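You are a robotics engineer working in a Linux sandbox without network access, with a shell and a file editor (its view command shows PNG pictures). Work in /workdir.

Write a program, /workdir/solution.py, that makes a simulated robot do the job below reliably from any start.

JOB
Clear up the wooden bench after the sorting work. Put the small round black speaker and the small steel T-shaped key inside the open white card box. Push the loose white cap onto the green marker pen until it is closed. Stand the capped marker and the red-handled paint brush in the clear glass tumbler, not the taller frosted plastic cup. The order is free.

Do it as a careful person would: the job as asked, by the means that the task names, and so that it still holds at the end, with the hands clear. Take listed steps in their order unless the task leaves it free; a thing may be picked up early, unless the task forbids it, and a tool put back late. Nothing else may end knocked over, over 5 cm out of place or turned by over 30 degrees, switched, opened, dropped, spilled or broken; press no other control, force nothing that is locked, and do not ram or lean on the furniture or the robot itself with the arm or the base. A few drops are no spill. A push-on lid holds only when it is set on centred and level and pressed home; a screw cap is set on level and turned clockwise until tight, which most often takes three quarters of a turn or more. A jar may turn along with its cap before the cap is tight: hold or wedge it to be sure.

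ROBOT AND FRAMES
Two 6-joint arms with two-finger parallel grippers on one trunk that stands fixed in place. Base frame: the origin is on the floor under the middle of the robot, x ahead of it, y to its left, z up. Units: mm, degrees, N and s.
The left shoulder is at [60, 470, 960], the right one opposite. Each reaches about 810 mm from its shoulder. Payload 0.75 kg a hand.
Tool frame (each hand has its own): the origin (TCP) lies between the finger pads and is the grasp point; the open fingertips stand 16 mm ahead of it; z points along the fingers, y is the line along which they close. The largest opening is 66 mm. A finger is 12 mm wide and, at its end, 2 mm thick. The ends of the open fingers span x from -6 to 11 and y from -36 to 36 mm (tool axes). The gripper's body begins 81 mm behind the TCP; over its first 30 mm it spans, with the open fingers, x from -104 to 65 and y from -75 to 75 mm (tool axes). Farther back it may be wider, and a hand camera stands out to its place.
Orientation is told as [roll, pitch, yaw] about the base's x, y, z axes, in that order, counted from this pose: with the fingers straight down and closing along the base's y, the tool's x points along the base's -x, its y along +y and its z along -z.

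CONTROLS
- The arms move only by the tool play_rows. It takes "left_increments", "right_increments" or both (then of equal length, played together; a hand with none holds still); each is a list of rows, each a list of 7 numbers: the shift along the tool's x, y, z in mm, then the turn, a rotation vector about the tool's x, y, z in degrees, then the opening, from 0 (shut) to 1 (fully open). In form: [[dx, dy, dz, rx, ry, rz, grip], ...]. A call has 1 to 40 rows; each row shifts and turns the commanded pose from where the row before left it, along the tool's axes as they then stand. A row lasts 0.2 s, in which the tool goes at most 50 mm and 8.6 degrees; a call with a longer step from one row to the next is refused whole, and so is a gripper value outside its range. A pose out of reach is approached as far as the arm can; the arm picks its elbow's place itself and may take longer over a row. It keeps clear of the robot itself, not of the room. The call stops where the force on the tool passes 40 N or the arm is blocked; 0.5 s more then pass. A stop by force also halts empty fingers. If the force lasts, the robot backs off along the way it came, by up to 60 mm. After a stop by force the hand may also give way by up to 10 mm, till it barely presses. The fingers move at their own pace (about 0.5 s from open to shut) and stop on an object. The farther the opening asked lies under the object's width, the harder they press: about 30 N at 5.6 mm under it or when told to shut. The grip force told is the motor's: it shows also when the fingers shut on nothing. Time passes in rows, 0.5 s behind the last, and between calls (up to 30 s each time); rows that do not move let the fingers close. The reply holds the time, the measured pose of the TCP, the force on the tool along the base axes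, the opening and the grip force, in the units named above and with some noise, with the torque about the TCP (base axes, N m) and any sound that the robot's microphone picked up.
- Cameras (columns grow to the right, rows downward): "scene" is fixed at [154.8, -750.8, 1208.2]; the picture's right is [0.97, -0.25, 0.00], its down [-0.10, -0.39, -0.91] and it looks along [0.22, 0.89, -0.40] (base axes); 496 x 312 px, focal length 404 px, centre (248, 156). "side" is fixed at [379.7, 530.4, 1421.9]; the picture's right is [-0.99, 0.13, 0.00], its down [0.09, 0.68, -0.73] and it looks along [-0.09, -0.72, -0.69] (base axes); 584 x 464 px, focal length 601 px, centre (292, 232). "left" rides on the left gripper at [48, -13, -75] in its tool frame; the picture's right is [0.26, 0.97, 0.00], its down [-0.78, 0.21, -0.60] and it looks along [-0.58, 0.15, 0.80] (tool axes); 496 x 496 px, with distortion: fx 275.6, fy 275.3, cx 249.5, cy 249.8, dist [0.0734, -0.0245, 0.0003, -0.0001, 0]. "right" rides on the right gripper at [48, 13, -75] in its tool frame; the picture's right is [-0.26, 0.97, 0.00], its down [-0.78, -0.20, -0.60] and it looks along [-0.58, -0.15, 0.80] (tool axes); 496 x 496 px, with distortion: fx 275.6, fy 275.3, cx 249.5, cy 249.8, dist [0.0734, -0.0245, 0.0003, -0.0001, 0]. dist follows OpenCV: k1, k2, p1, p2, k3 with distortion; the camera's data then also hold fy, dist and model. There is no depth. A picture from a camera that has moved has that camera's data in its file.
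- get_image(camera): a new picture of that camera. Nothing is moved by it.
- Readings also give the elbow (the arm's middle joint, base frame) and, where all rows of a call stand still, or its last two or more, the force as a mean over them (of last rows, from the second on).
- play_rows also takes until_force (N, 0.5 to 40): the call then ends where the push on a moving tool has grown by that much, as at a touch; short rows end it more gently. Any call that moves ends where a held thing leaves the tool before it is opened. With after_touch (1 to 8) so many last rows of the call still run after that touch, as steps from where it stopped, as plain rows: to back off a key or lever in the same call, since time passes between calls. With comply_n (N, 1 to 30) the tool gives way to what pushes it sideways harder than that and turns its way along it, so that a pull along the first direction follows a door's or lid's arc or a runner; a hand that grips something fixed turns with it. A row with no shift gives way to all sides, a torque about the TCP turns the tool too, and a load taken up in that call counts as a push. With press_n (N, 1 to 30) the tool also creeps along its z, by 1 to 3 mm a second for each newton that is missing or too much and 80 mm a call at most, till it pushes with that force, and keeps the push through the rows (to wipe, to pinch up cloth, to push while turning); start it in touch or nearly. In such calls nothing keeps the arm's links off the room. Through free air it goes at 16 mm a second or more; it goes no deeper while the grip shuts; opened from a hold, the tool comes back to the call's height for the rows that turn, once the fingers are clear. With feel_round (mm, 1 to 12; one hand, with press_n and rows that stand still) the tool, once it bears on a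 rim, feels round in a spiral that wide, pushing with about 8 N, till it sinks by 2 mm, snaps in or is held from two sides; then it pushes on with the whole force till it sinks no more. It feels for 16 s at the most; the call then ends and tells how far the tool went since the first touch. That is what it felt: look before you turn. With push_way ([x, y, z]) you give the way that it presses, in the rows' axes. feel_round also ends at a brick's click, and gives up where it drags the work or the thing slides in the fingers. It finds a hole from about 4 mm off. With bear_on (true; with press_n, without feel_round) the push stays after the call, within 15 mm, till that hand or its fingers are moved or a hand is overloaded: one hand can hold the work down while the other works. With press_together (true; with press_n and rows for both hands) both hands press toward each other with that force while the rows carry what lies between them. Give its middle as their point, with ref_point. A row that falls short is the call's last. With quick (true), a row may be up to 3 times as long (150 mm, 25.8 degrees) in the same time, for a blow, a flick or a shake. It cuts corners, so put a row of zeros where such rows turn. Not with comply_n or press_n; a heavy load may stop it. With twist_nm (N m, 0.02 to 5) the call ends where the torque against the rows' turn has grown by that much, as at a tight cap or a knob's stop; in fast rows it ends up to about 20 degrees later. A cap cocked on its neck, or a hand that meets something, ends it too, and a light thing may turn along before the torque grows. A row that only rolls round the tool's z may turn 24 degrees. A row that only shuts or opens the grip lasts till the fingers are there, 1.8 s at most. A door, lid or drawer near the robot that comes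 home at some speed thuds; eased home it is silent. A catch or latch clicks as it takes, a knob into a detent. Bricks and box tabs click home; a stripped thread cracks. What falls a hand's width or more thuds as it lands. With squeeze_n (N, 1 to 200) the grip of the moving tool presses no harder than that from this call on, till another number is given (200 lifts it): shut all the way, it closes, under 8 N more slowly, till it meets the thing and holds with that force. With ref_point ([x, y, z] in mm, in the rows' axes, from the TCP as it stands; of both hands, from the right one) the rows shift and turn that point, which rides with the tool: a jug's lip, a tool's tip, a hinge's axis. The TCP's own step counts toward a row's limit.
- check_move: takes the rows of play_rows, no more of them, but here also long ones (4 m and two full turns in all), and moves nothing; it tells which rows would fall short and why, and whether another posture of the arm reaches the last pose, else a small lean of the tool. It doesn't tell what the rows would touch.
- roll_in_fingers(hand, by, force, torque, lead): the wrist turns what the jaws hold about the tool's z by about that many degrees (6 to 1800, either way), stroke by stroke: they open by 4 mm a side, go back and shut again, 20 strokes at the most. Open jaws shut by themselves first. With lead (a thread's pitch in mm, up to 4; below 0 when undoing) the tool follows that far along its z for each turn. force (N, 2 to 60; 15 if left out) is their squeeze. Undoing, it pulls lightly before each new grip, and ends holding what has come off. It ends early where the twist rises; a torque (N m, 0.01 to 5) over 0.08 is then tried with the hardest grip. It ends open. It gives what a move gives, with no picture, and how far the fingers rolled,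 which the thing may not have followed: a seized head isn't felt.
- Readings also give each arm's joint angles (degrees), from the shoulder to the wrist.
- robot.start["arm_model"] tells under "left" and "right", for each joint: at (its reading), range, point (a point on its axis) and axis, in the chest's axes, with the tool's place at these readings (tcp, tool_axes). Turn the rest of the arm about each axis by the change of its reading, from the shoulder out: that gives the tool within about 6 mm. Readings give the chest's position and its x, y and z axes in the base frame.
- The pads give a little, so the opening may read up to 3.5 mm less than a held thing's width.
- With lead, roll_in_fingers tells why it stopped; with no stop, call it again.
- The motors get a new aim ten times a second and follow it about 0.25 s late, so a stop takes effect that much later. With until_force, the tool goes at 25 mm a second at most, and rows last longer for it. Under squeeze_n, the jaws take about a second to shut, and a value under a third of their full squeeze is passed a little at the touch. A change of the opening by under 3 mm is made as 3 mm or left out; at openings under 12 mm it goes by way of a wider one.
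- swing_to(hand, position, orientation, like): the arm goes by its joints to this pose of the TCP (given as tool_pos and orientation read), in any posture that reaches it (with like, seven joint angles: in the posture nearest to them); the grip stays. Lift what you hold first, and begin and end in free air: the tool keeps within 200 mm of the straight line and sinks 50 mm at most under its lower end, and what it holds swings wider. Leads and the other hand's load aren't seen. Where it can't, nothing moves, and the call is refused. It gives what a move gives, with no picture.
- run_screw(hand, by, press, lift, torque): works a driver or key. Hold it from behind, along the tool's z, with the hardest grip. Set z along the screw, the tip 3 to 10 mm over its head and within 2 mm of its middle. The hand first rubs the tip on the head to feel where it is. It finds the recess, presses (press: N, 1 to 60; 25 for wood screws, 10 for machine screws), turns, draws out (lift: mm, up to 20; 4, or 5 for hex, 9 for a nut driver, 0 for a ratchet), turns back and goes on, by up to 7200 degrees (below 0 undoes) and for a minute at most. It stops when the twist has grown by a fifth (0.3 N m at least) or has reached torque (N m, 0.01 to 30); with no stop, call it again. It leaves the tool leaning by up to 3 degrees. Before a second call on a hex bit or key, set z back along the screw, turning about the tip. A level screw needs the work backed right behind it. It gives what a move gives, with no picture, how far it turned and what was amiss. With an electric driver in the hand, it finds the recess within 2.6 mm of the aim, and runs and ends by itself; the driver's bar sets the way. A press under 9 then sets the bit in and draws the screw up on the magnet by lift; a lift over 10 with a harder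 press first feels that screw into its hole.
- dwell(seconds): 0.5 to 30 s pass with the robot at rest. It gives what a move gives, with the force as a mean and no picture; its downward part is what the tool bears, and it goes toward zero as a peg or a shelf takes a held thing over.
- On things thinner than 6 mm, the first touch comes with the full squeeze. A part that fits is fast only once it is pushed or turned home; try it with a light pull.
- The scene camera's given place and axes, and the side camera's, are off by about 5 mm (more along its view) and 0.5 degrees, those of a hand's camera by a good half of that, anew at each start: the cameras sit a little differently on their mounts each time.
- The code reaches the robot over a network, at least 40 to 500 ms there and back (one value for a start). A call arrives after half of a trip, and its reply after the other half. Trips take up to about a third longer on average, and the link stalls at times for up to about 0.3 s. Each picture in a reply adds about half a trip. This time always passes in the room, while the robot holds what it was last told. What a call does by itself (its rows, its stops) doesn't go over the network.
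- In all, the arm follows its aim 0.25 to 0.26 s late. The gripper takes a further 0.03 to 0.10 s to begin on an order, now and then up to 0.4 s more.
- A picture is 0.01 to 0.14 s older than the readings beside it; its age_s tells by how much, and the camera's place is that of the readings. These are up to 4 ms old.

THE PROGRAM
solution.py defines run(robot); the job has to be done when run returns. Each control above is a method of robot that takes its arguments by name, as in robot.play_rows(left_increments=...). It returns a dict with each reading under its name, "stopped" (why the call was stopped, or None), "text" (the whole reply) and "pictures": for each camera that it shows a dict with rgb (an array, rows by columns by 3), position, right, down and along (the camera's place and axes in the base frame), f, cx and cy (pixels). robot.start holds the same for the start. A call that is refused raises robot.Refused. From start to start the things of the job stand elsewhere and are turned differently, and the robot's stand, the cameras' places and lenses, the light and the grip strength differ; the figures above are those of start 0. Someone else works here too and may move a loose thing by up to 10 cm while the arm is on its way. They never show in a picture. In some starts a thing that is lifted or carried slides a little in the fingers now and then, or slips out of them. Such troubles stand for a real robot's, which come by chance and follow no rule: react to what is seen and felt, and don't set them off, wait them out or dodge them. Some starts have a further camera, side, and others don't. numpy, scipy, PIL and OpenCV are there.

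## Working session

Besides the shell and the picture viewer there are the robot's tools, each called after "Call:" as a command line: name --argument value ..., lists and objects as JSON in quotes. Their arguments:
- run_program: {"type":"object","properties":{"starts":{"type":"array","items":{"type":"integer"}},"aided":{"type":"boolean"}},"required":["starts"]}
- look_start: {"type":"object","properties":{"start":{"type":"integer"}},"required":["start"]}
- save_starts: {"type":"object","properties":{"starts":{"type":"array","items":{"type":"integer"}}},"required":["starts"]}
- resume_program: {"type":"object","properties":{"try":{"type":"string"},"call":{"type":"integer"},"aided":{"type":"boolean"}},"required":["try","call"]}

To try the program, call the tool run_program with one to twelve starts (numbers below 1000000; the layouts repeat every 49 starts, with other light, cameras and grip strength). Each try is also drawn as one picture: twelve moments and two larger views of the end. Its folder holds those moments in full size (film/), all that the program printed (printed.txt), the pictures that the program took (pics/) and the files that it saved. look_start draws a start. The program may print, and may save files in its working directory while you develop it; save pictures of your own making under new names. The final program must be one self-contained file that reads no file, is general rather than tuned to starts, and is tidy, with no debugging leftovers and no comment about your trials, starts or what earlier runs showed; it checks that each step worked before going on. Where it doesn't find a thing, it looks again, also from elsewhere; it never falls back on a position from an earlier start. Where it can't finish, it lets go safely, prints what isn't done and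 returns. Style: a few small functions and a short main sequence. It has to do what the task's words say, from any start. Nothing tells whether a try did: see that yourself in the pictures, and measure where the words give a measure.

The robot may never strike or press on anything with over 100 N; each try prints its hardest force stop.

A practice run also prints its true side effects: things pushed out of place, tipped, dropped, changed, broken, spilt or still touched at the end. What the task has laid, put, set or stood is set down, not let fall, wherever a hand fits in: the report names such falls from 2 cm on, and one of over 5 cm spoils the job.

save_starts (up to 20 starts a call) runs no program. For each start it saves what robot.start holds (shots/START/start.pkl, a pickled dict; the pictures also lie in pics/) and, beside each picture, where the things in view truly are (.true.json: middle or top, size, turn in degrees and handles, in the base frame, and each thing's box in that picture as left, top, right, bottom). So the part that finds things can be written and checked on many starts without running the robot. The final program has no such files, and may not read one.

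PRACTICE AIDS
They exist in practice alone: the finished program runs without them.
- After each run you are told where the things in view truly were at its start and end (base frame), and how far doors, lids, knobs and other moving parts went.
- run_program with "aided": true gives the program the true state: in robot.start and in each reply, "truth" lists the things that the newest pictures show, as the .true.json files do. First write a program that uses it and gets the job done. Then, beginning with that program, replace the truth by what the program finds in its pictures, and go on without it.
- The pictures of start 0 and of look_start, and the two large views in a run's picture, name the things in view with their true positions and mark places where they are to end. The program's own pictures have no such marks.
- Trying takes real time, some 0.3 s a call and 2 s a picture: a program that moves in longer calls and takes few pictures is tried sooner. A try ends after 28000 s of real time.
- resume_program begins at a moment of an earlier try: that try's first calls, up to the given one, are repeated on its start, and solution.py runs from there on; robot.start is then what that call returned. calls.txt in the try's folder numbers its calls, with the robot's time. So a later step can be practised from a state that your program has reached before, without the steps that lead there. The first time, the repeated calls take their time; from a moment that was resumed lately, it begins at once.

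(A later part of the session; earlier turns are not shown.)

```bash
cd /workdir; cat runs/027_start154/notes.txt | cut -c1-220 | head -150
```

```text
65 id marker [0.54, 0.25]
65 id brush [0.65]
65 id box [0.32, 0.05, 0.04]
65 id tumbler [0.62]
65 id cup [0.05]
65 id speaker [0.92]
65 id cap [0.57]
65 id key [0.32]
65 take the key [  8. 208.  -0.   2.] 1.1
65 put the key in the box [  4. -10.  -0.  88.  -7. -29.] 12.3
67 look key 0.97 [0.  0.5]
72 at [0.1 0.1 0.3]
73 width 4.8 5.2
75 load key 0.61 [3.1 6.8] 30
75 put the key in the box [ 10. -16.   0. 179.   5. -15.] 11.7
76 TROUBLE the right arm was stopped on its way: stopped in row 7 (right hand): the force on the tool passed its limit at 40 N (the readings are from after the stop); the commanded pose is now the measured one
76 put the key in the box [ 12. -17.  -0. 177.   5. -12.] 12.4
77 TROUBLE the right arm was stopped on its way: stopped in row 8 (right hand): the force on the tool passed its limit at 40 N (the readings are from after the stop); the commanded pose is now the measured one
77 put the key in the box [ 10. -15.   0. 182.   3. -14.] 12.3
78 TROUBLE the right arm was stopped on its way: stopped in row 5 (right hand): the force on the tool passed its limit at 40 N (the readings are from after the stop); the commanded pose is now the measured one
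78 put the key in the bench [  3.  -4.   3. 330.   5.   4.] 2.1
79 put the key in the bench [  3.  -3.   4. 330.   6.   4.] 2.0
82 put [-2.4 -0.6 -1.5]
83 put [2.5 1.7 3.3]
84 put [ 0.4 -0.3  1. ]
98 id key [0.47]
98 take the key [  8. 240.   0.   2.] 1.1
98 put the key in the box [  5. -15.  -0. 177.   3. -15.] 11.0
100 look key 1.0 [0.6 0.4]
103 at [-0.5  0.4  0.1]
104 width 4.8 5.2
106 load key 0.63 [6.2 0.7] 30
106 put the key in the box [  3. -17.   1. 174.   6. -14.] 7.1
107 TROUBLE the right arm was stopped on its way: stopped in row 15 (right hand): the force on the tool passed its limit at 40 N (the readings are from after the stop); the commanded pose is now the measured one
107 put the key in the box [  4. -14.   1. 170.   6. -16.] 7.7
108 TROUBLE the right arm was stopped on its way: stopped in row 8 (right hand): the force on the tool passed its limit at 40 N (the readings are from after the stop); the commanded pose is now the measured one
108 put the key in the box [  4. -16.   1. 170.   4. -15.] 7.7
109 TROUBLE the right arm was stopped on its way: stopped in row 4 (right hand): the force on the tool passed its limit at 40 N (the readings are from after the stop); the commanded pose is now the measured one
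109 put the key in the bench [  3.  -5.   5. 330.   3.  -2.] 1.4
110 put the key in the bench [  3.  -5.   4. 329.   2.  -1.] 1.3
113 put [0.5 0.6 2.3]
114 put [-0.3  0.3  0.2]
115 put [-1.4 -1.2 -3.1]
129 id key [0.46]
129 take the key [  9. 333.   0.   1.] 0.9
129 put the key in the box [  6. -19.  -0. 177.   4. -13.] 10.4
131 look key 1.0 [0.3 0.3]
134 at [-1.9  1.9 -0.3]
135 width 4.8 5.2
137 load key 0.73 [2.5 1.1] 30
137 put the key in the box [  5. -13.   0. 177.   2. -14.] 9.9
138 TROUBLE the right arm was stopped on its way: stopped in row 14 (right hand): the force on the tool passed its limit at 40 N (the readings are from after the stop); the commanded pose is now the measured one
138 put the key in the box [  6. -14.  -0. 176.   6. -14.] 9.6
141 look box 0.98 [1.5 0.6]
141 load key 0.57 [2.  9.7] 30
143 put [ 0.2 -1.   1.4]
144 put [ 1.7 -1.  -1. ]
145 put [-1.   0.4  1.4]
146 look box 0.94 [0.3 0. ]
150 look box 0.87 [0.4 0.4]
150 inside key 0.73 [-14.   7.  -9.] 86
150 take the speaker [ 13. 310.  -0.   0.] 0.0
150 put the speaker in the box [  9.   0.  -1.  86.   8. -18.] 9.2
153 look speaker 1.0 [0.6 0.1]
158 at [ 0.5 -0.   0.6]
159 width 36.7 40.0
161 load speaker 0.86 [1.8 2.5] 2
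161 put the speaker in the box [  8.  -0.  -0.  87.  12. -18.] 9.5
163 look box 0.85 [0.8 0.1]
163 load speaker 0.94 [2.9 1.4] 2
165 put [0.9 0.4 2.5]
166 put [ 0.3  0.5 -0.9]
167 put [ 2.1 -1.   2. ]
168 look box 1.0 [0.4 0. ]
172 look box 1.0 [0.7 0.1]
172 inside speaker 0.65 [34.  8. -1.] 5
172 take the marker [-14.  75.  -0.  -0.] 0.0
174 look marker 1.0 [0.3 0.1]
180 at [ 0.  -0.6  1. ]
181 width 15.5 17.0
183 load marker 0.98 [1.4 0.6] 2
183 take the cap [ 26. 291.  -0.   0.] 0.1
186 look cap 1.0 [0.1 0.3]
190 at [-0.9 -0.7  1.9]
191 width 15.6 17.0
193 load cap 0.98 [1.7 2.1] 2
193 bring the hands together [ 126.   34.  104.   99.   64.   23. -109.] 10.0
198 load marker 0.83 [1.3 0.2] 2
198 across 1.1
198 load cap 1.0 [0.2 0.2] 2
198 across 1.5
201 across 0.2
201 across 0.5
210 enter 6 [-0.5  0.1  5.6]
213 press snap 15.0 [11.1 11.1 11.8] [15.5, 15.6]
217 put the capped marker in the tumbler [  2. -11.  11. 181.  -6.  -6.] 4.8
219 look tumbler 0.87 [1.2 2.1]
219 load capped marker 0.94 [2.1 1.4] 2
221 put [ 0.7 -1.8  0.8]
222 put [0.3 0.6 0.6]
223 put [0.2 0.2 0.1]
224 look tumbler 0.88 [0.5 0.1]
229 look tumbler 0.91 [0.8 0.7]
231 look tumbler 0.81 [1.1 0.4]
231 inside capped marker 0.93 [-8.  6. 13.] 0
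231 take the brush [ 27. 357. -20.  -1.] 0.8
231 put the brush in the tumbler [  2.   5. -17.  17.   9.   2.] 2.8
233 look brush 0.96 [0.8 0.3]
237 at [0.8 1.6 1.6]
238 width 29.6 31.4
240 load brush 0.91 [1.2 1. ] 2
240 put the brush in the tumbler [  2.  17.  10. 120.  -7.   6.] 2.8
242 look tumbler 0.89 [0.6 4.2]
242 load brush 0.91 [0.5 0.1] 2
244 put [-0.  -0.2  0.1]
245 put [ 1.6  1.7 -1.3]
246 put [-0.1 -0.3  0.6]
247 look tumbler 0.92 [0.9 0.4]
252 look tumbler 0.87 [3.1 1.7]
255 look tumbler 0.68 [1.8 1.5]
255 inside brush 0.46 [-6. -9. 26.] 37
```

```bash
cd /workdir; cat src/a_kin.py src/b_arm.py
```

```text
import contextlib
import itertools

import cv2
import numpy as np
from scipy import ndimage, optimize, sparse
from scipy.spatial import cKDTree
from scipy.spatial.distance import cdist
from scipy.spatial.transform import Rotation

X, Y, Z = np.eye(3)
UPRIGHT = np.eye(4)
RANDOM = np.random.default_rng(0)


class Trouble(Exception):
    """A step did not work out."""


# ---------------------------------------------------------------- poses (4 x 4, mm, degrees)

def pose(place=(0, 0, 0), axes=np.eye(3)):
    out = UPRIGHT.copy()
    out[:3, :3], out[:3, 3] = axes, place
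    return out


def shift(*place):
    return pose(np.ravel(place))


def turn(axis, degrees=1.0):
    return pose(axes=cv2.Rodrigues(np.radians(np.multiply(axis, degrees), dtype=float))[0])


def rotvec(frame):
    return Rotation.from_matrix(frame[:3, :3]).as_rotvec(degrees=True)


def inv(frame):
    return pose(-frame[:3, :3].T @ frame[:3, 3], frame[:3, :3].T)


def apply(frame, points):
    return np.asarray(points, float) @ frame[:3, :3].T + frame[:3, 3]


def unit(vector):
    return vector / (np.linalg.norm(vector, axis=-1, keepdims=True) + 1e-12)


def gap(a, b):
    """Distance and angle between two poses."""
    cosine = np.clip((np.sum(a[:3, :3] * b[:3, :3]) - 1) / 2, -1, 1)
    return np.linalg.norm(a[:3, 3] - b[:3, 3]), np.degrees(np.arccos(cosine))


def heading_of(frame):
    """Where the frame's z points, as seen from above."""
    return np.degrees(np.arctan2(frame[1, 2], frame[0, 2]))


def twist_of(frame):
    """Where the frame's x points, as seen from above."""
    return np.degrees(np.arctan2(frame[1, 0], frame[0, 0]))


def lean(degrees):
    """A turn by so many degrees about a level axis drawn at random."""
    return turn(turn(Z, RANDOM.uniform(0, 360))[:3, 0], degrees)


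# ---------------------------------------------------------------- arm kinematics and shape

UPPER_ARM, FOREARM, WRIST_TO_TCP = np.array([59.55, 0, 300]), 300.0, 199.7
JOINT_LOW = np.array([-120, -98, 30, -150, 15, -165])
JOINT_HIGH = np.array([120, 66, 165, 150, 118, 165])
JOINT_SPINS = np.array([np.pad(np.cross(np.eye(3), axis), (0, 1)) for axis in (Z, Y, Y, X, Y, X)])
TO_ELBOW, TO_WRIST = shift(UPPER_ARM) @ turn(Y, -90), shift(FOREARM * X)
TO_TOOL = shift(WRIST_TO_TCP * X) @ turn(Y, 90)
FINGERS_DOWN = turn(Y, 180)
FULL_OPENING = 66.0
CAMERA_PLACE = np.array([48, 0, -75])


def links(q):
    """The elbow's, the wrist's and the tool's frame at these joint angles, from the shoulder."""
    angles = np.radians(q)[:, None, None]
    joints = np.eye(4) + np.sin(angles) * JOINT_SPINS + (1 - np.cos(angles)) * JOINT_SPINS @ JOINT_SPINS
    elbow = joints[0] @ joints[1] @ TO_ELBOW @ joints[2]
    wrist = elbow @ TO_WRIST @ joints[3] @ joints[4]
    return elbow, wrist, wrist @ joints[5] @ TO_TOOL


def joints_for(tool):
    """The elbow-up joint angles that give this tool pose, or None out of reach."""
    wrist = tool[:3, 3] - WRIST_TO_TCP * tool[:3, 2]
    span, upper = np.linalg.norm(wrist), np.linalg.norm(UPPER_ARM)
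    if not 50 < span < upper + FOREARM:
        return None
    crank = np.arctan2(UPPER_ARM[0], UPPER_ARM[2])
    lift = np.arccos((upper ** 2 + span ** 2 - FOREARM ** 2) / (2 * upper * span))
    bend = np.arccos((span ** 2 - upper ** 2 - FOREARM ** 2) / (2 * upper * FOREARM))
    q = np.degrees([np.arctan2(wrist[1], wrist[0]),
                    np.arccos(wrist[2] / span) - lift - crank, bend + crank])
    m = (turn(Z, q[0]) @ turn(Y, q[1] + q[2] - 90)).T @ tool @ turn(Y, -90)
    return np.r_[q, np.degrees([np.arctan2(m[1, 0], -m[2, 0]), np.arccos(np.clip(m[0, 0], -1, 1)),
                                np.arctan2(m[0, 1], m[0, 2])])]


def finger_size(z):
    """A finger's half width and its thickness at that place along the tool."""
    return np.interp(z, [-60, -50, 0, 16], [18, 28, 10, 5.5]), np.interp(z, [-55, -40, -15, 16], [29, 26, 16, 2])


FINGER_BALLS = np.array([[x * (half - thick / 2), y * thick / 2, z, thick / 2]  # x, y, z, radius; shut
                         for z in (14.8, 12, 8, 3, -3, -10, -19, -30, -42, -55, -67)
                         for half, thick in [finger_size(z)] for x in (-1, 0, 1) for y in (-1, 1)])
FINGER_EDGES = np.array([[x * half, y * thick, z] for z in range(16, -60, -2)
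                         for half, thick in [finger_size(z)] for x in (-1, 1) for y in (-1, 1)])
PALM_BALLS = np.array([[x, y, -90, 18] for x in (-14, 6) for y in np.linspace(-60, 60, 7)]
                      + [[48, y, -88, 20] for y in (-18, 0, 18)]
                      + [[-80, y, z, 30] for y in (-10, 10) for z in (-108, -130)]
                      + [[0, 0, z, 42] for z in (-125, -160, -200)])
TRUNK_BALLS = np.array([[150, y, 805, 45] for y in range(-600, 601, 40)]
                       + [[60, y, z, 80] for y in (-470, 470) for z in (870, 950)])


def fingers(opening):
    return FINGER_BALLS + np.sign(FINGER_BALLS) * [0, opening / 2, 0, 0]


def moved(frame, balls):
    return np.column_stack([apply(frame, balls[:, :3]), balls[:, 3]])


def between(balls, others):
    return (cdist(balls[:, :3], others[:, :3]) - balls[:, 3:] - others[:, 3]).min()


# ---------------------------------------------------------------- moving an arm

USUAL_BENCH_HEIGHT = 750


def friction_band(q):
    """How many degrees each joint trails its aim; the shoulder's friction grows with its load."""
    reach = np.linalg.norm(links(q)[1][:2, 3])
    return np.array([0.06, max(0.4, 0.9 + 0.0032 * (reach - 450)), 0.35, 0.06, 0.2, 0.15])


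def eased(count):
    return (1 - np.cos(np.pi * np.arange(1, count + 1) / count)) / 2


class Arm:
    """One arm. Its poses are in the bench's frame and have the calibrated errors added.

    errors: the six joints' zeros, the camera's shift and turn, the shoulder's shift and tilt.
    """

    def __init__(self, robot, name):
        self.robot, self.name = robot, name
        self.shoulder = np.add(robot.start["chest position"], robot.start["arm_model"][name]["point"][1])
        self.stand = shift(0, 0, -USUAL_BENCH_HEIGHT)
        self.set_errors(np.zeros(17))
        self.lead = np.zeros(6)
        self.opening = FULL_OPENING
        self.load = self.other = None
        self.heard, self.failures = "", 0
        self.read(robot.start)

    def base_for(self, errors):
        return self.stand @ shift(self.shoulder + errors[12:15]) @ turn([*errors[15:], 0])

    def set_errors(self, errors):
        self.errors, self.base = errors, self.base_for(errors)

    def read(self, reply):
        spin = Rotation.from_euler("xyz", reply[self.name + "_orientation"], degrees=True)
        q = joints_for(pose(reply[self.name + "_tool_pos"] - self.shoulder, spin.as_matrix()) @ FINGERS_DOWN)
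        if q is not None:
            self.read_q = q
        self.width = reply[self.name + "_width"]
        self.heard += str(reply.get("heard", ""))

    @property
    def held_at(self):
        return self.tool @ self.load.hold

    def check_load(self):
        if self.load and self.opening == 0 and self.width < 1.5:
            raise Trouble(f"the {self.unload().name} slipped out of the {self.name} hand")

    def unload(self):
        thing = self.load
        thing.last_pose, self.load = self.held_at, None
        return thing

    @property
    def q(self):
        return self.read_q + self.errors[:6]

    @property
    def tool(self):
        return self.tool_at(self.q)

    def tool_at(self, q):
        return self.base @ links(q)[2]

    def joints(self, tool):
        return joints_for(inv(self.base) @ tool)

    def solve(self, tool):
        """The joint angles for this tool pose if they are within their ranges, else None."""
        q = self.joints(tool)
        return q if q is not None and (q > JOINT_LOW).all() and (q < JOINT_HIGH).all() else None

    def balls(self, q, opening):
        """Balls that fill the fingers, the palm and the forearm."""
        elbow, wrist, tool = self.base @ links(q)
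        forearm = np.linspace([*wrist[:3, 3], 35], [*elbow[:3, 3], 45], 7)
        return np.vstack([moved(tool, fingers(opening)), moved(tool, PALM_BALLS), forearm])

    def load_balls(self, q, radius=0):
        points = apply(self.tool_at(q) @ self.load.hold, self.load.samples) if self.load else np.zeros((0, 3))
        return np.c_[points, np.full(len(points), radius)]

    def upper_balls(self, q):
        return np.linspace([*self.base[:3, 3], 55], [*(self.base @ links(q)[0])[:3, 3], 50], 6)

    def as_obstacle(self):
        """Balls that fill this arm as it stands, and the trunk."""
        return np.vstack([self.balls(self.q, self.width), self.upper_balls(self.q),
                          moved(self.stand, TRUNK_BALLS)])

    def line(self, start, goal, speed):
        """Joint angles along a straight move at about speed mm a row; None where it is out of reach."""
        length, angle = gap(start, goal)
        spin = rotvec(inv(start) @ goal)
        return [self.joints(shift(s * (goal - start)[:3, 3]) @ start @ turn(spin, s))
                for s in eased(int(1.6 * max(length / speed, angle / 5)) + 1)]

    def arc(self, start, goal):
        """Joint angles along a move by the joints."""
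        tools = [links(q)[2] for q in np.linspace(start, goal, 5)]
        length, angle = 4 * np.max([gap(a, b) for a, b in zip(tools, tools[1:])], axis=0)
        return [start + s * (goal - start) for s in eased(int(1.6 * max(length / 32, angle / 6.5)) + 1)]

    def aims_for(self, path):
        """The aims that take the joints along this path, each led by its friction."""
        stops = np.vstack([self.read_q, np.array(path) - self.errors[:6]])
        aims, lead, band = [self.read_q + self.lead], self.lead, friction_band(path[-1])
        for before, after in zip(stops, stops[1:]):
            lead = np.where(np.abs(after - before) > 0.02, np.sign(after - before) * band, lead)
            aims.append(after + lead)
        return aims + aims[-1:], lead, stops[-2]

    def follow(self, path, other_path=()):
        """Runs along joint angles, the other arm too if it has a path; tells why it stopped."""
        if any(q is None for q in (*path, *other_path)):
            return "out of reach"
        plans = {arm: arm.aims_for(way) for arm, way in ((self, path), (self.other, other_path)) if way}
        stopped = steer({arm: plan[0] for arm, plan in plans.items()})
        for arm, (aims, lead, last_but_one) in plans.items():
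            dragged, band = (arm.read_q - last_but_one) * np.sign(lead) > 0.03, friction_band(aims[-1])
            arm.lead = np.where(dragged, lead, np.clip(aims[-1] - arm.read_q, -band, band)) * (not stopped)
        return stopped

    def glide(self, goal, speed):
        """Moves the tool straight to the goal."""
        stopped = self.follow(self.line(self.tool, goal, speed))
        if stopped:
            raise Trouble(f"the {self.name} hand was stopped: {stopped}")

    def settle(self, goal, tolerance=0.7):
        """Takes up what a move has left over."""
        for _ in range(4):
            off, angle = gap(self.tool, goal)
            if max(off, angle) < tolerance or self.follow([self.joints(goal)]):
                break

    def grip(self, opening):
        self.opening = float(np.clip(opening, 0, FULL_OPENING))
        return steer({self: [self.q] * 6})


def steer(aims):
    """Plays the rows that take each arm's aim through its joint angles; tells why they stopped."""
    rows = {}
    for arm, stops in aims.items():
        tools = [links(q)[2] for q in stops]
        steps = [inv(a) @ b for a, b in zip(tools, tools[1:])]
        grip = min(arm.opening / FULL_OPENING, 1)
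        rows[arm.name + "_increments"] = [np.r_[step[:3, 3], rotvec(step), grip].tolist() for step in steps]
    for first in range(0, len(steps), 40):
        try:
            reply = arm.robot.play_rows(**{name: some[first:first + 40] for name, some in rows.items()})
        except arm.robot.Refused as refusal:
            raise Trouble(f"a move was refused: {refusal}") from None
        arm.read(reply)
        arm.other.read(reply)
        arm.check_load()
        arm.other.check_load()
        if reply["stopped"]:
            return reply["stopped"]
```

```bash
cd /workdir; cat src/f_room.py src/z_main.py
```

```text
# ---------------------------------------------------------------- the room and ways through it

CLUTTER_HEIGHT = 30


class Room:
    """The arms, the bench and the things on it.

    The bench's frame has z up from its top and x from its front edge toward the wall.
    """

    def __init__(self, robot):
        self.robot = robot
        self.arms = [Arm(robot, "left"), Arm(robot, "right")]
        self.arms[0].other, self.arms[1].other = self.arms[::-1]
        self.wall = 480.0
        self.survey = []
        self.things = make_things()
        self.lean_zone = Thing("lean zone", [Part(None, 0, 185, 29, 100), Part(None, 185, 185.1, 100, 1)], [UPRIGHT])

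    def __getitem__(self, name):
        return next(thing for thing in self.things if thing.name == name)

    def change_frame(self, frame):
        for arm in self.arms:
            arm.stand = inv(frame) @ arm.stand
            arm.set_errors(arm.errors)
        for view in self.survey:
            view.place()

    def picture(self, arm):
        picture = self.robot.get_image(camera=arm.name)["pictures"][arm.name]
        return View(arm, picture)

    def clearance(self, arm, q, opening=None, touching=()):
        """The least distance from the arm and its load to what it is not meant to touch."""
        balls = arm.balls(q, max(arm.width, arm.opening) if opening is None else opening)
        balls, other = np.vstack([arm.load_balls(q), balls]), arm.other
        centres, radii = balls[:, :3], balls[:, 3]
        low = -len(PALM_BALLS) - 7 if "bench" in touching else 0
        robot = (moved(arm.stand, TRUNK_BALLS) if "other arm" in touching
                 else np.vstack([other.as_obstacle(), other.load_balls(other.q)]))
        return min((self.wall - centres[:, 0] - radii).min(), (centres[:, 2] - radii)[low:].min() - CLUTTER_HEIGHT,
                   between(balls, robot), between(balls[:-7], arm.upper_balls(q)),
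                   *((thing.distance(centres) - radii).min() for thing in self.standing(touching)))

    def route(self, arm, goal):
        """Joint angles to pass through on a free way to the goal; it is tight only near its ends."""
        ends = (arm.tool, self.clearance(arm, arm.q) - 4), (arm.tool_at(goal), max(self.clearance(arm, goal), 0) - 4)

        def spare(q):
            tool = arm.tool_at(q)
            return self.clearance(arm, q) - min(20, *(least + 0.15 * sum(gap(tool, end)) for end, least in ends))

        def free(a, b):
            steps = np.linspace(a, b, int(np.abs((b - a) * [2, 2, 2, 1, 1, 1]).max() / 4) + 2)
            return all(spare(q) > 0 for q in RANDOM.permutation(steps))

        if free(arm.q, goal):
            return [goal]
        trees = [[arm.q]], [[goal]]
        for spread in np.resize(np.geomspace(3, 40, 100), 600):
            via = arm.q + RANDOM.uniform() * (goal - arm.q) + RANDOM.normal(0, spread, 6)
            via = np.clip(via - [0, spread / 2, 0, 0, 0, 0], JOINT_LOW, JOINT_HIGH)
            if spare(via) < 8:
                continue
            ways = [min(tree, key=lambda way: np.linalg.norm(way[-1] - via)) for tree in trees]
            joined = [free(way[-1], via) for way in ways]
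            if all(joined):
                return ways[0][1:] + [via] + ways[1][::-1]
            for tree, way in itertools.compress(zip(trees, ways), joined):
                tree.append(way + [via])
        raise Trouble(f"the {arm.name} arm finds no free way")

    def travel(self, arm, goal):
        """Takes the arm to these joint angles by a free way."""
        if goal is None:
            raise Trouble(f"a pose is out of the {arm.name} arm's reach")
        stops = [arm.q] + self.route(arm, goal)
        stopped = arm.follow([q for a, b in zip(stops, stops[1:]) for q in arm.arc(a, b)])
        if stopped or gap(arm.tool, arm.tool_at(goal))[0] > 30:
            raise Trouble(f"the {arm.name} arm was stopped on its way: {stopped}")

    def rise(self, arm):
        """Lifts the hand by a little, slanting away from what stands near."""
        def room_on_way(goal):
            return sum(-np.inf if q is None else min(self.clearance(arm, q, touching=["bench"]), 20)
                       for q in arm.line(arm.tool, goal, 12))

        across = (20, 0) if arm.tool[0, 3] < 60 else (0, 20, -20)
        arm.glide(max((shift(x, y, 55) @ arm.tool for x in across for y in (0, -20, 20)), key=room_on_way), 12)

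    def park(self, arm):
        """Takes the arm out of the way to its own side; a load stays over the bench."""
        side = np.sign(arm.shoulder[1])
        goal = arm.solve(arm.stand @ shift(290, side * 380, 1060) @ FINGERS_DOWN)
        if arm.load:
            goal = nearest(arm, self.viewpoints(arm, [110, side * 230, 0], 110, (0, 25)) or [goal])
        if np.abs(goal - arm.q).max() > 5:
            self.travel(arm, goal)

    def in_sight(self, arm, q, target):
        """Whether the hand's camera has a free line to the target in this posture."""
        line = np.linspace(apply(arm.tool_at(q), CAMERA_PLACE), target, 25)[:-1]
        robot = arm.other.as_obstacle()
        apart = [thing for thing in self.standing() if np.hypot(*(thing.middle - target)[:2]) > 60]
        return ((cdist(line, robot[:, :3]) > robot[:, 3] + 10).all()
                and all(thing.distance(line).min() > 15 for thing in apart))

    def viewpoints(self, arm, target, reach, slant):
        """Free postures in which the fingers point at the target from about that far away."""
        postures = []
        for farther in np.linspace(0, 300, 600):
            aim = shift(target) @ lean(RANDOM.uniform(*slant) + farther / 15) @ turn(Z, RANDOM.uniform(0, 360))
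            q = arm.solve(aim @ FINGERS_DOWN @ shift(0, 0, -reach - max(farther - 60, 0)))
            if (q is not None and q[2] > 45 and (np.abs(q[[3, 5]]) < 125).all()
                    and self.clearance(arm, q) > 30 and self.in_sight(arm, q, target)):
                postures.append(q)
            if len(postures) == 30:
                break
        return postures

    def holder(self, thing):
        return next((arm for arm in self.arms if arm.load is thing), None)

    def relocate(self, thing, at):
        """Gives the thing a new pose; what it holds has gone along."""
        for each in self.standing([thing]):
            if isinstance(thing, Vessel) and thing.holds(each):
                each.pose = at @ inv(thing.pose) @ each.pose
        thing.pose = at

    def standing(self, but=()):
        """The things that are known to be on the bench."""
        return [thing for thing in (*self.things, self.lean_zone) if thing.pose is not None and thing not in but]


def by_reach(room, *things):
    return sorted(room.arms, key=lambda arm: sum(np.linalg.norm(arm.base[:3, 3] - thing.middle) for thing in things))


def nearest(arm, postures):
    return postures[cdist(postures, [arm.q]).argmin()]


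def survey_view(room, arm, target, reach):
    """Takes a picture of the target from a posture unlike the earlier ones."""
    earlier = [view.read_q for view in room.survey if view.arm is arm] or [arm.q]
    postures = room.viewpoints(arm, target, reach, (5, 30))
    if postures:
        novelty = cdist(postures, earlier).min(1) - 0.25 * cdist(postures, [arm.q])[:, 0]
        room.travel(arm, postures[novelty.argmax()])
        room.survey.append(room.picture(arm))


def bench_frame(marks):
    """The bench's frame and its depth, from the landmarks that lie in its top."""
    heights = marks[np.abs(marks[:, 2] + 40) < 140, 2]
    level = heights[np.argmax((np.abs(heights[:, None] - heights) < 4).sum(1))]
    ones, plane = np.c_[marks[:, :2], np.ones(len(marks))], np.array([0, 0, level])
    for tolerance in (8, 5, 3, 2, 2):
        top = np.abs(ones @ plane - marks[:, 2]) < tolerance
        plane = np.linalg.lstsq(ones[top], marks[top, 2], rcond=None)[0]
    level = shift(0, 0, plane[2]) @ turn(np.degrees([plane[1], -plane[0], 0]))
    flat = apply(inv(level), marks[top])
    flat = flat[cKDTree(flat).query(flat, 4)[0][:, -1] < 45]
    frames = [turn(Z, angle) for angle in np.arange(-85, 85, 0.25)]
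    spans = np.array([np.percentile(flat @ frame[:3, 0], [0.2, 99.8]) for frame in frames])
    best = np.argmin(spans[:, 1] - spans[:, 0])
    return level @ frames[best] @ shift(spans[best, 0] * X), np.ptp(spans[best])


def measure_bench(room):
    frame, room.wall = bench_frame(calibrate(room.arms, room.survey))
    room.change_frame(frame)
    angle, front, back = Chart(room.survey, room.wall).edges()
    room.change_frame(turn(Z, angle) @ shift(front * X))
    room.wall = back - front


def park_both(room):
    for arm in room.arms:
        room.park(arm)


def survey(room):
    """Looks over the bench, and from the pictures calibrates the arms and measures the bench."""
    park_both(room)
    for arm, side in zip(room.arms, (1, -1)):
        for along in (200, 120, 40, 0, 80, 160):
            survey_view(room, arm, [450, side * along, 0], 330)
        room.park(arm)
    measure_bench(room)
    for arm, side in zip(room.arms, (1, -1)):
        for along in (300, 220, 140, 60, -20, -100, 20, 180):
            survey_view(room, arm, [room.wall * RANDOM.uniform(0.25, 0.6), side * along, 0], 230)
        room.park(arm)
    measure_bench(room)


# ---------------------------------------------------------------- the job

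ATTEMPTS = 9


def plan_errand(room, thing, vessel):
    """The hand and grip with which the thing is most easily brought into the vessel."""
    plans = []
    for arm, headings in itertools.product(by_reach(room, thing, vessel), [(181, 360), (0, 180)]):
        with contextlib.suppress(Trouble):
            values, cost = plan_grip(room, arm, thing, headings)
            arm.load, thing.hold = thing, inv(grip_pose(thing, *values)) @ thing.pose
            plans.append((cost + plan_put(room, arm, vessel)[1], arm, values))
        arm.load = None
        if plans and plans[-1][0] < 15:
            break
    if not plans:
        raise Trouble(f"no hand can bring the {thing.name} to the {vessel.name}")
    return min(plans, key=lambda plan: plan[0])[1:]


def stow(room, thing, vessel):
    locate(room, vessel)
    locate(room, thing, vessel)
    if vessel.holds(thing):
        return
    if not room.holder(thing):
        arm, values = plan_errand(room, thing, vessel)
        pick(room, arm, thing, values)
    put(room, room.holder(thing), vessel)
    locate(room, thing, vessel)
    if not vessel.holds(thing):
        raise Trouble(f"the {thing.name} has not stayed in the {vessel.name}")


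def fetch_marker(room, arm, marker):
    """Gets the marker into this hand, by way of the other one if it lies out of reach."""
    if not room.holder(marker):
        try:
            taker, values = arm, plan_grip(room, arm, marker)[0]
        except Trouble:
            if arm.other.load:
                raise
            taker, values = arm.other, plan_grip(room, arm.other, marker, offset=HANDS_APART)[0]
        pick(room, taker, marker, values)
    if not arm.load:
        hand_over(room, arm.other, arm)


def cap_marker(room, marker, cap, capped):
    """Pushes the cap on between the hands, or on the bench if it is too tight for their grip."""
    locate(room, room["tumbler"])
    cap_arm, marker_arm = by_reach(room, room["tumbler"])
    if capped.pose is None and not room.holder(capped):
        locate(room, marker)
        locate(room, cap)
        fetch_marker(room, marker_arm, marker)
        if not cap_arm.load:
            pick(room, cap_arm, cap, plan_grip(room, cap_arm, cap)[0])
        if put_cap_on(room, marker_arm, cap_arm):
            return
    if cap_arm.load:
        stand_on_tail(room, cap_arm)
    press_from_above(room, cap_arm, capped)


def recover(room, give_up):
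    """After trouble, draws low hands up into free air, and sets down what keeps failing in this grip."""
    for arm in room.arms:
        arm.failures += 1
        with contextlib.suppress(Trouble):
            if room.clearance(arm, arm.q) < 0:
                room.rise(arm)
    for arm in room.arms * 2:
        with contextlib.suppress(Trouble):
            if arm.load and (give_up or arm.failures >= 3):
                lay_down(room, arm)


def persist(room, step, *names):
    """Tries a step several times; tells whether it worked."""
    for attempt in range(ATTEMPTS):
        try:
            step(room, *(room[name] for name in names))
            return True
        except Trouble as trouble:
            note("TROUBLE", trouble)
            print("Trouble:", trouble)
            recover(room, give_up=attempt == ATTEMPTS - 1)
    return False


def take_stock(room):
    survey(room)
    chart = Chart(room.survey, room.wall)
    for thing in room.things:
        if thing.name != "capped marker":
            identify(room, thing, chart)
    save_state(room)


def run(robot):
    room = Room(robot)
    ready = persist(room, take_stock)
    done = {"key in the box": ready and persist(room, stow, "key", "box"),
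            "speaker in the box": ready and persist(room, stow, "speaker", "box"),
            "cap on the marker": (capped := ready and persist(room, cap_marker, "marker", "cap", "capped marker")),
            "marker in the tumbler": capped and persist(room, stow, "capped marker", "tumbler"),
            "brush in the tumbler": ready and persist(room, stow, "brush", "tumbler")}
    persist(room, park_both)
    for part in done:
        if not done[part]:
            print("Not done:", part)
```

```bash
cd /workdir; cat src/g_pick.py
```

```text
# ---------------------------------------------------------------- finding things

LEAST_SUPPORT = {"marker": 0.6, "capped marker": 0.6, "brush": 0.5, "box": 0.45, "tumbler": 0.55,
                 "cup": 0.33, "speaker": 0.75, "cap": 0.65, "key": 0.58}


def identify(room, thing, chart):
    """Puts the thing where it fits the chart best; tells whether it fits anywhere.

    Once it has been picked up, it may lie across something else, and what the survey showed
    elsewhere can only be a look-alike.
    """
    found = []
    for rest in thing.rests:
        for guess, likeness in chart.candidates(thing, rest):
            views = best_views(chart.views, thing, guess)
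            at, support = fit_on_bench(thing, guess, views, 3)
            if thing.taken_from is not None and support < LEAST_SUPPORT[thing.name]:
                at, support = fit_on_bench(thing, shift(0, 0, 5) @ at, views, 3, tipping=4)
            points = apply(at, thing.samples)
            apart = all(np.mean(other.distance(points) < 6) < 0.25 for other in room.standing([thing]))
            if thing.taken_from is not None and gap(at, thing.taken_from)[0] > 15:
                support -= fit_on_bench(thing, at, best_views(room.survey, thing, at), 1)[1] / 2
            if apart and support > LEAST_SUPPORT[thing.name]:
                found.append((at, likeness * support ** 2))
    note("id", thing.name, [round(float(f[1]), 2) for f in sorted(found, key=lambda pair: -pair[1])[:3]])
    if found:
        room.relocate(thing, best_fit(found)[0])
    return bool(found)


def look_at(room, target, reach, slant, earlier=()):
    """A view of the target by the nearer arm, from another side than the earlier views; or None."""
    arm = min(room.arms, key=lambda arm: np.linalg.norm(arm.base[:3, 3] - target) + 300 * bool(arm.load))
    room.park(arm.other)
    postures = room.viewpoints(arm, target, reach + 70 * bool(arm.load), slant)
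    if not postures:
        return None
    eyes = [apply(arm.tool_at(q), CAMERA_PLACE) for q in postures]
    novelty = cdist(eyes, [view.eye for view in earlier]).min(1) if earlier else 0
    room.travel(arm, postures[np.argmax(novelty - 0.6 * cdist(postures, [arm.q])[:, 0])])
    return room.picture(arm)


def search(room, thing):
    """Looks for a thing around the place where it was last, then all along the bench."""
    rounds = [[[room.wall * across, along, 0] for along in range(-330, 331, 110) for across in (0.25, 0.6)]]
    last = thing.last_pose if thing.pose is None else thing.pose
    if last is not None:
        rounds.insert(0, [[np.clip(last[0, 3] + across, 30, room.wall - 80), last[1, 3] + along, 0]
                          for across, along in ((0, 0), (0, 70), (60, 0), (0, -70), (-60, 0))])
    for targets in rounds:
        views = [look_at(room, target, 230, (0, 25)) for target in targets]
        if identify(room, thing, Chart([view for view in views if view], room.wall)):
            return
    thing.pose, thing.last_pose = None, last
    raise Trouble(f"the {thing.name} is not to be seen")


def is_there(room, thing, view):
    """Whether the view fits the thing near its pose, which it then makes exact; true if out of view."""
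    telling = thing.points[thing.points[:, 2] >= thing.rim - 1] if isinstance(thing, Vessel) else thing.points
    if view.shows(apply(thing.pose, telling)).mean() < 0.2:
        note("unseen", thing.name)
        return True
    fits = [fit_on_bench(thing, thing.pose, [view], spread) for spread in (2, 2, 5, 10)]
    at, support = max(fits, key=lambda pair: pair[1] - 0.005 * gap(pair[0], thing.pose)[0])
    note("look", thing.name, round(support, 2), np.round(gap(at, thing.pose), 1))
    if support > 0.85 * LEAST_SUPPORT[thing.name]:
        room.relocate(thing, at)
    return support > 0.85 * LEAST_SUPPORT[thing.name]


def confirm(room, thing, view):
    if not is_there(room, thing, view):
        search(room, thing)
        raise Trouble(f"the {thing.name} was not where it had been seen")


def fit_load(arm, view):
    """Where the held thing truly is, for it may have slid or turned in the fingers."""
    fits, pads = [], arm.tool @ shift(0, 0, 8)
    for pivot, slid in itertools.product((0, -15, 15, -30, 30), (0, 0, -8, 8, -16, 16)):
        guess = pads @ turn(Y, pivot) @ inv(pads) @ arm.held_at @ shift(0, 0, slid)
        at, support = fit(arm.load, guess, [view], arm.tool, [2, 0.7, 2, 0.7, 4, 0.7])
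        fits.append((at, support - 0.004 * sum(gap(at, arm.held_at))))
        if len(fits) >= 2 and best_fit(fits)[1] > 0.75:
            break
    at, support = best_fit(fits)
    note("load", arm.load.name, round(support, 2), np.round(gap(at, arm.held_at), 1), len(fits))
    if support < 0.3:
        raise Trouble(f"the {arm.load.name} is not made out in the {arm.name} hand")
    return at


def settled(thing, vessel, spread):
    """A pose, drawn at random, in which the thing may have come to rest in the vessel."""
    last = inv(vessel.pose) @ thing.last_pose
    if vessel.name == "tumbler":
        at = lean(RANDOM.uniform(0, 2 * spread)) @ last
    else:
        at = turn(Z, heading_of(last) + 90 + RANDOM.normal(0, 2 * spread)) @ RANDOM.choice(thing.rests)
    place = np.r_[thing.foot(last)[:2] + RANDOM.normal(0, spread, 2), vessel.floor]
    while vessel.room_left(place[None]) < 8:
        place[:2] *= 0.9
    return vessel.pose @ shift(place - thing.foot(at)) @ at


def fit_inside(thing, vessel, views):
    """The pose in the vessel that fits the views best, and how well it does."""
    guesses = [settled(thing, vessel, spread) for spread in np.linspace(2, 20, 40)]
    best = best_fit(fit(thing, at, views, shift(apply(at, thing.centre)), [4, 4, 2, 6, 6, 8]) for at in guesses)
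    for _ in range(8):
        best = best_fit([best, fit(thing, best[0], views, best[0], [3, 3, 3, 4, 4, 15])])
    return best


def look_inside(room, thing, vessel):
    """Looks into the vessel from several sides till the thing is made out there."""
    views, standing = [], vessel.name == "tumbler"
    for _ in range(4):
        view = look_at(room, vessel.middle, 130, (28, 48) if standing else (0, 25), views)
        if view and is_there(room, vessel, view):
            views.append(view)
        if len(views) > standing:
            at, support = fit_inside(thing, vessel, views[-1 - standing:])
            note("inside", thing.name, round(support, 2), thing.foot(inv(vessel.pose) @ at).round(), round(np.degrees(np.arccos(abs(at[2, 2])))))
            if support > 0.7 * LEAST_SUPPORT[thing.name]:
                thing.pose = at
                return


def locate(room, thing, vessel=None):
    """Finds a thing whose place is unknown; it may be in the vessel if it was last near that."""
    if thing.pose is None and not room.holder(thing):
        if vessel and thing.last_pose is not None and np.hypot(*(thing.last_pose - vessel.pose)[:2, 3]) < 100:
            look_inside(room, thing, vessel)
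        if thing.pose is None:
            search(room, thing)
        room.lean_zone.pose = None


# ---------------------------------------------------------------- planning

def cheapest(cost, bounds, what):
    """The values within the bounds at which the cost is least, and that cost."""
    for size in (10, 20):
        found = optimize.differential_evolution(cost, bounds, strategy="randtobest1bin", popsize=size,
                                                maxiter=30, tol=0.02, atol=0.2, polish=False, seed=RANDOM)
        if found.fun < 500:
            note(what, found.x.round(), round(found.fun, 1))
            return found.x, found.fun
    raise Trouble(f"no way to {what}")


def strain(room, arm, tools, margin, opening=None, touching=()):
    """A cost for these tool poses: near 0 if all are easy and free, over 500 if one cannot be taken."""
    costs = []
    for tool in tools:
        q = arm.joints(tool)
        if q is None:
            return 5000 + np.linalg.norm(apply(tool, -WRIST_TO_TCP * Z) - arm.base[:3, 3])
        excess = np.maximum(JOINT_LOW - q, q - JOINT_HIGH)
        spare = room.clearance(arm, q, opening, ("other arm", *touching)) - margin
        fault = max(-spare, 0) + np.maximum(excess + 3, 0).sum()
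        unease = np.maximum(excess + [0, 10, 20, 60, 20, 45], 0) @ [0, 0.1, 0.2, 0.03, 0.1, 0.03]
        costs.append(500 * (fault > 0) + 5 * fault + unease + 0.08 * max(10 - spare, 0) ** 2)
    return max(costs)


# ---------------------------------------------------------------- picking up

HOVER, PLAY = 75, 24  # how far back a hand waits, and how much wider than the thing it opens
GRIPS = {  # best and farthest place along the thing's z, most sideways lean, its z in the hand if it lies
    "key": (8, 9, 4, None), "speaker": (13.4, 13.6, 4, None), "brush": (27, 38, 8, [0.94, 0, -0.34]),
    "marker": (-14, -15, 15, [-1, 0, 0]), "capped marker": (52, 45, 15, [0.87, 0, -0.5]),
    "cap": (26, 27, 6, [0.79, 0, -0.61])}


def is_lying(at):
    return abs(at[2, 2]) < 0.7


def grip_pose(thing, along, heading, tilt, sideways):
    """A tool pose from which the fingers close on the thing; a lying one sets the heading."""
    if is_lying(thing.pose):
        heading = heading_of(thing.pose) + 180 * (heading > 180)
    tool = (shift(apply(thing.pose, along * Z)) @ turn(Z, heading) @ turn(X, sideways) @ turn(Y, tilt)
            @ FINGERS_DOWN @ shift(-1, 0, -1))
    half = thing.width(along) / 2 + 8
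    tips = apply(tool, list(itertools.product((-6, 11), (-half, half), [16])))
    sunk = max(0, (0.3 if thing.name == "key" else 2.5) - tips[:, 2].min())
    return tool @ shift(0, 0, sunk / tool[2, 2])


def plan_grip(room, arm, thing, headings=(0, 360), offset=0):
    best, farthest, most, way = GRIPS[thing.name]

    def cost(values):
        along, _, slant, sideways = values
        tool = grip_pose(thing, *values)
        if way and is_lying(thing.pose):
            slant = np.degrees(np.arcsin(thing.pose[:3, 2] @ tool[:3, 2]) - np.arcsin(way[2]))
            slant = abs(slant) + 100 * (way[0] * thing.pose[:3, 2] @ tool[:3, 0] < 0)
        return (strain(room, arm, [tool, tool @ shift(0, 0, -30)], 4, thing.width(along) + PLAY, ("bench", thing))
                + strain(room, arm, [tool @ shift(0, 0, -HOVER)], 0, FULL_OPENING)
                + 0.3 * abs(slant) + 0.3 * abs(sideways) + 0.1 * abs(along - offset - best))

    places = np.sort([best, farthest]) + offset
    return cheapest(cost, [places, headings, (-42, 42), (-most, most)], f"take the {thing.name}")


def reach_for(arm, tool):
    """Lowers the open fingers to the grip and a little beyond, so that they do not stop short."""
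    arm.glide(tool @ shift(0, 0, -14), 15)
    arm.glide(tool @ shift(0, 0, -4), 4)
    arm.settle(tool @ shift(0, 0, -4), 1.2)
    for _ in range(2):
        if (inv(tool) @ arm.tool)[2, 3] < -0.5:
            arm.glide(tool @ shift(0, 0, 2), 3)


def close_on(arm, thing, at, along):
    """Shuts the fingers at that place along the thing; they must stop at about its width."""
    width = thing.width(along)
    arm.grip(0)
    note("width", arm.width, round(width, 1))
    if not 0.8 * width - 2 < arm.width < width + 6:
        arm.grip(width + PLAY)
        raise Trouble(f"the fingers missed the {thing.name}")
    hold = inv(arm.tool) @ at
    thing.hold = shift(0, -apply(hold, along * Z)[1], 0) @ hold
    arm.load, arm.failures = thing, 0


def pick(room, arm, thing, values):
    """Looks at the thing from close by, grips it, lifts it and sees how it hangs."""
    room.park(arm.other)
    arm.opening = FULL_OPENING
    room.travel(arm, arm.solve(grip_pose(thing, *values) @ shift(0, 0, -HOVER)))
    confirm(room, thing, room.picture(arm))
    arm.opening = thing.width(values[0]) + PLAY
    reach_for(arm, grip_pose(thing, *values))
    note("at", (inv(grip_pose(thing, *values)) @ arm.tool)[:3, 3].round(1))
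    close_on(arm, thing, thing.pose, values[0])
    thing.pose, thing.taken_from = None, thing.pose
    room.rise(arm)
    thing.hold = inv(arm.tool) @ fit_load(arm, room.picture(arm))


# ---------------------------------------------------------------- putting down

def release_opening(thing, vessel):
    return thing.width(GRIPS[thing.name][0]) + (20 if vessel.name == "tumbler" else 4 + 2 * (thing.name == "key"))


def put_pose(thing, vessel, fall, x, y, heading, *tilt):
    """The tool pose with the thing fall above the floor and x, y off midway between the walls.

    Gives also the room that the thing and the fingers leave to the walls.
    """
    upright = pose(axes=thing.hold[:3, :3].T) if vessel.name == "tumbler" else FINGERS_DOWN
    spin = turn([*tilt, 0]) @ turn(Z, heading) @ upright
    load = apply(spin @ thing.hold, thing.samples)
    hand = apply(spin, FINGER_EDGES + np.sign(FINGER_EDGES) * [0, release_opening(thing, vessel) / 2, 0])
    points, lowest = np.vstack([load, hand]), load[:, 2].min()
    inside = points[points[:, 2] - lowest < max(vessel.rim - vessel.floor - fall + 1, 16)]
    place = np.r_[[x, y] - (inside.min(0) + inside.max(0))[:2] / 2, vessel.floor + fall - lowest]
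    return vessel.pose @ shift(place) @ spin, vessel.room_left(inside + place)


def way_in(thing, vessel, values, count):
    """Tool poses from clear above the rim down to where the thing is let go."""
    top = max(vessel.rim + 22, 55) - vessel.floor
    return [put_pose(thing, vessel, fall, *values[1:])[0] for fall in np.linspace(top, values[0], count)]


def plan_put(room, arm, vessel):
    thing, standing = arm.load, vessel.name == "tumbler"
    opening = release_opening(thing, vessel)

    def cost(values):
        tools, spare = way_in(thing, vessel, values, 3), put_pose(thing, vessel, *values)[1]
        tilt = np.hypot(*values[4:])
        if standing:
            wish = values[0] + 0.7 * (abs(tilt - 9) + 18 - values[1:3] @ unit(values[:3:-1] * [1, -1]))
        else:
            drop = apply(tools[-1] @ thing.hold, thing.centre)[2] - thing.half.min() - vessel.floor
            wish = 0.04 * drop ** 2 + 0.1 * tilt
        if vessel.name == "bench":
            wish += 0.1 * sum(gap(tools[-1] @ thing.hold, thing.taken_from))
        return (wish + 500 * (spare < 2.5) + max(7 - spare, 0) ** 2 + strain(room, arm, tools[:1], 0, opening)
                + strain(room, arm, tools[1:], 0, opening, ("bench",)))

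    falls, tilt = ((2, 12), 20) if standing else ((3, 36), 42)
    return cheapest(cost, [falls, (-20, 20), (-20, 20), (0, 360), (-tilt, tilt), (-tilt, tilt)],
                    f"put the {thing.name} in the {vessel.name}")


def hover_over(room, arm, vessel):
    """Takes the load over the vessel and looks at both; plans anew while they are not as expected."""
    room.park(arm.other)
    for _ in range(3):
        values = plan_put(room, arm, vessel)[0]
        planned = way_in(arm.load, vessel, values, 2)
        room.travel(arm, arm.solve(planned[0]))
        view = room.picture(arm)
        confirm(room, vessel, view)
        arm.load.hold = inv(arm.tool) @ fit_load(arm, view)
        tool, spare = put_pose(arm.load, vessel, *values)
        in_reach = all(arm.solve(stop) is not None for stop in way_in(arm.load, vessel, values, 3))
        if in_reach and spare > 2 and max(gap(tool, planned[1])) < 12:
            return values
    raise Trouble(f"the {arm.load.name} does not stay put in the hand")


def lower(arm, tools):
    """Goes down through the poses in stages; tells whether nothing was in the way."""
    arm.glide(tools[0], 6)
    for stage in np.array_split(tools[1:], 3):
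        stopped = arm.follow([arm.joints(tool) for tool in stage])
        note("put", (arm.tool - stage[-1])[:3, 3].round(1))
        if stopped or arm.tool[2, 3] > stage[-1][2, 3] + 9:
            return False
    return True


def draw_out(arm, tools):
    """Goes back up through those of the poses that lie above the tool."""
    arm.follow([arm.q] + [arm.joints(tool) for tool in tools[::-1] if tool[2, 3] > arm.tool[2, 3]])


def put(room, arm, vessel):
    """Lowers the load into the vessel, makes sure that it is inside, and lets go."""
    thing = arm.load
    tools = way_in(thing, vessel, hover_over(room, arm, vessel), 16)
    if not (lower(arm, tools) and is_there(room, vessel, room.picture(arm))):
        draw_out(arm, tools)
        raise Trouble(f"the {thing.name} did not go into the {vessel.name}")
    arm.unload()
    arm.grip(max(release_opening(thing, vessel), arm.width + 7))
    if vessel.name == "tumbler":
        room.lean_zone.pose = vessel.pose
        arm.glide(arm.tool @ shift(0, 0, -40), 8)
        arm.glide(shift(0, 0, 235 - arm.tool[2, 3]) @ arm.tool, 15)
    else:
        draw_out(arm, tools)


def lay_down(room, arm):
    """Sets the load down on the bench near where it was taken from."""
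    thing, bench = arm.load, Vessel("bench", [Part(None, 0, 0, 1)], 180, 0, (120, 120))
    bench.pose = shift(max(thing.taken_from[0, 3], 50), thing.taken_from[1, 3], 0)
    room.park(arm.other)
    tools = way_in(thing, bench, plan_put(room, arm, bench)[0], 10)
    room.travel(arm, arm.solve(tools[0]))
    lower(arm, tools)
    arm.unload()
    arm.grip(arm.width + 20)
    room.rise(arm)
```

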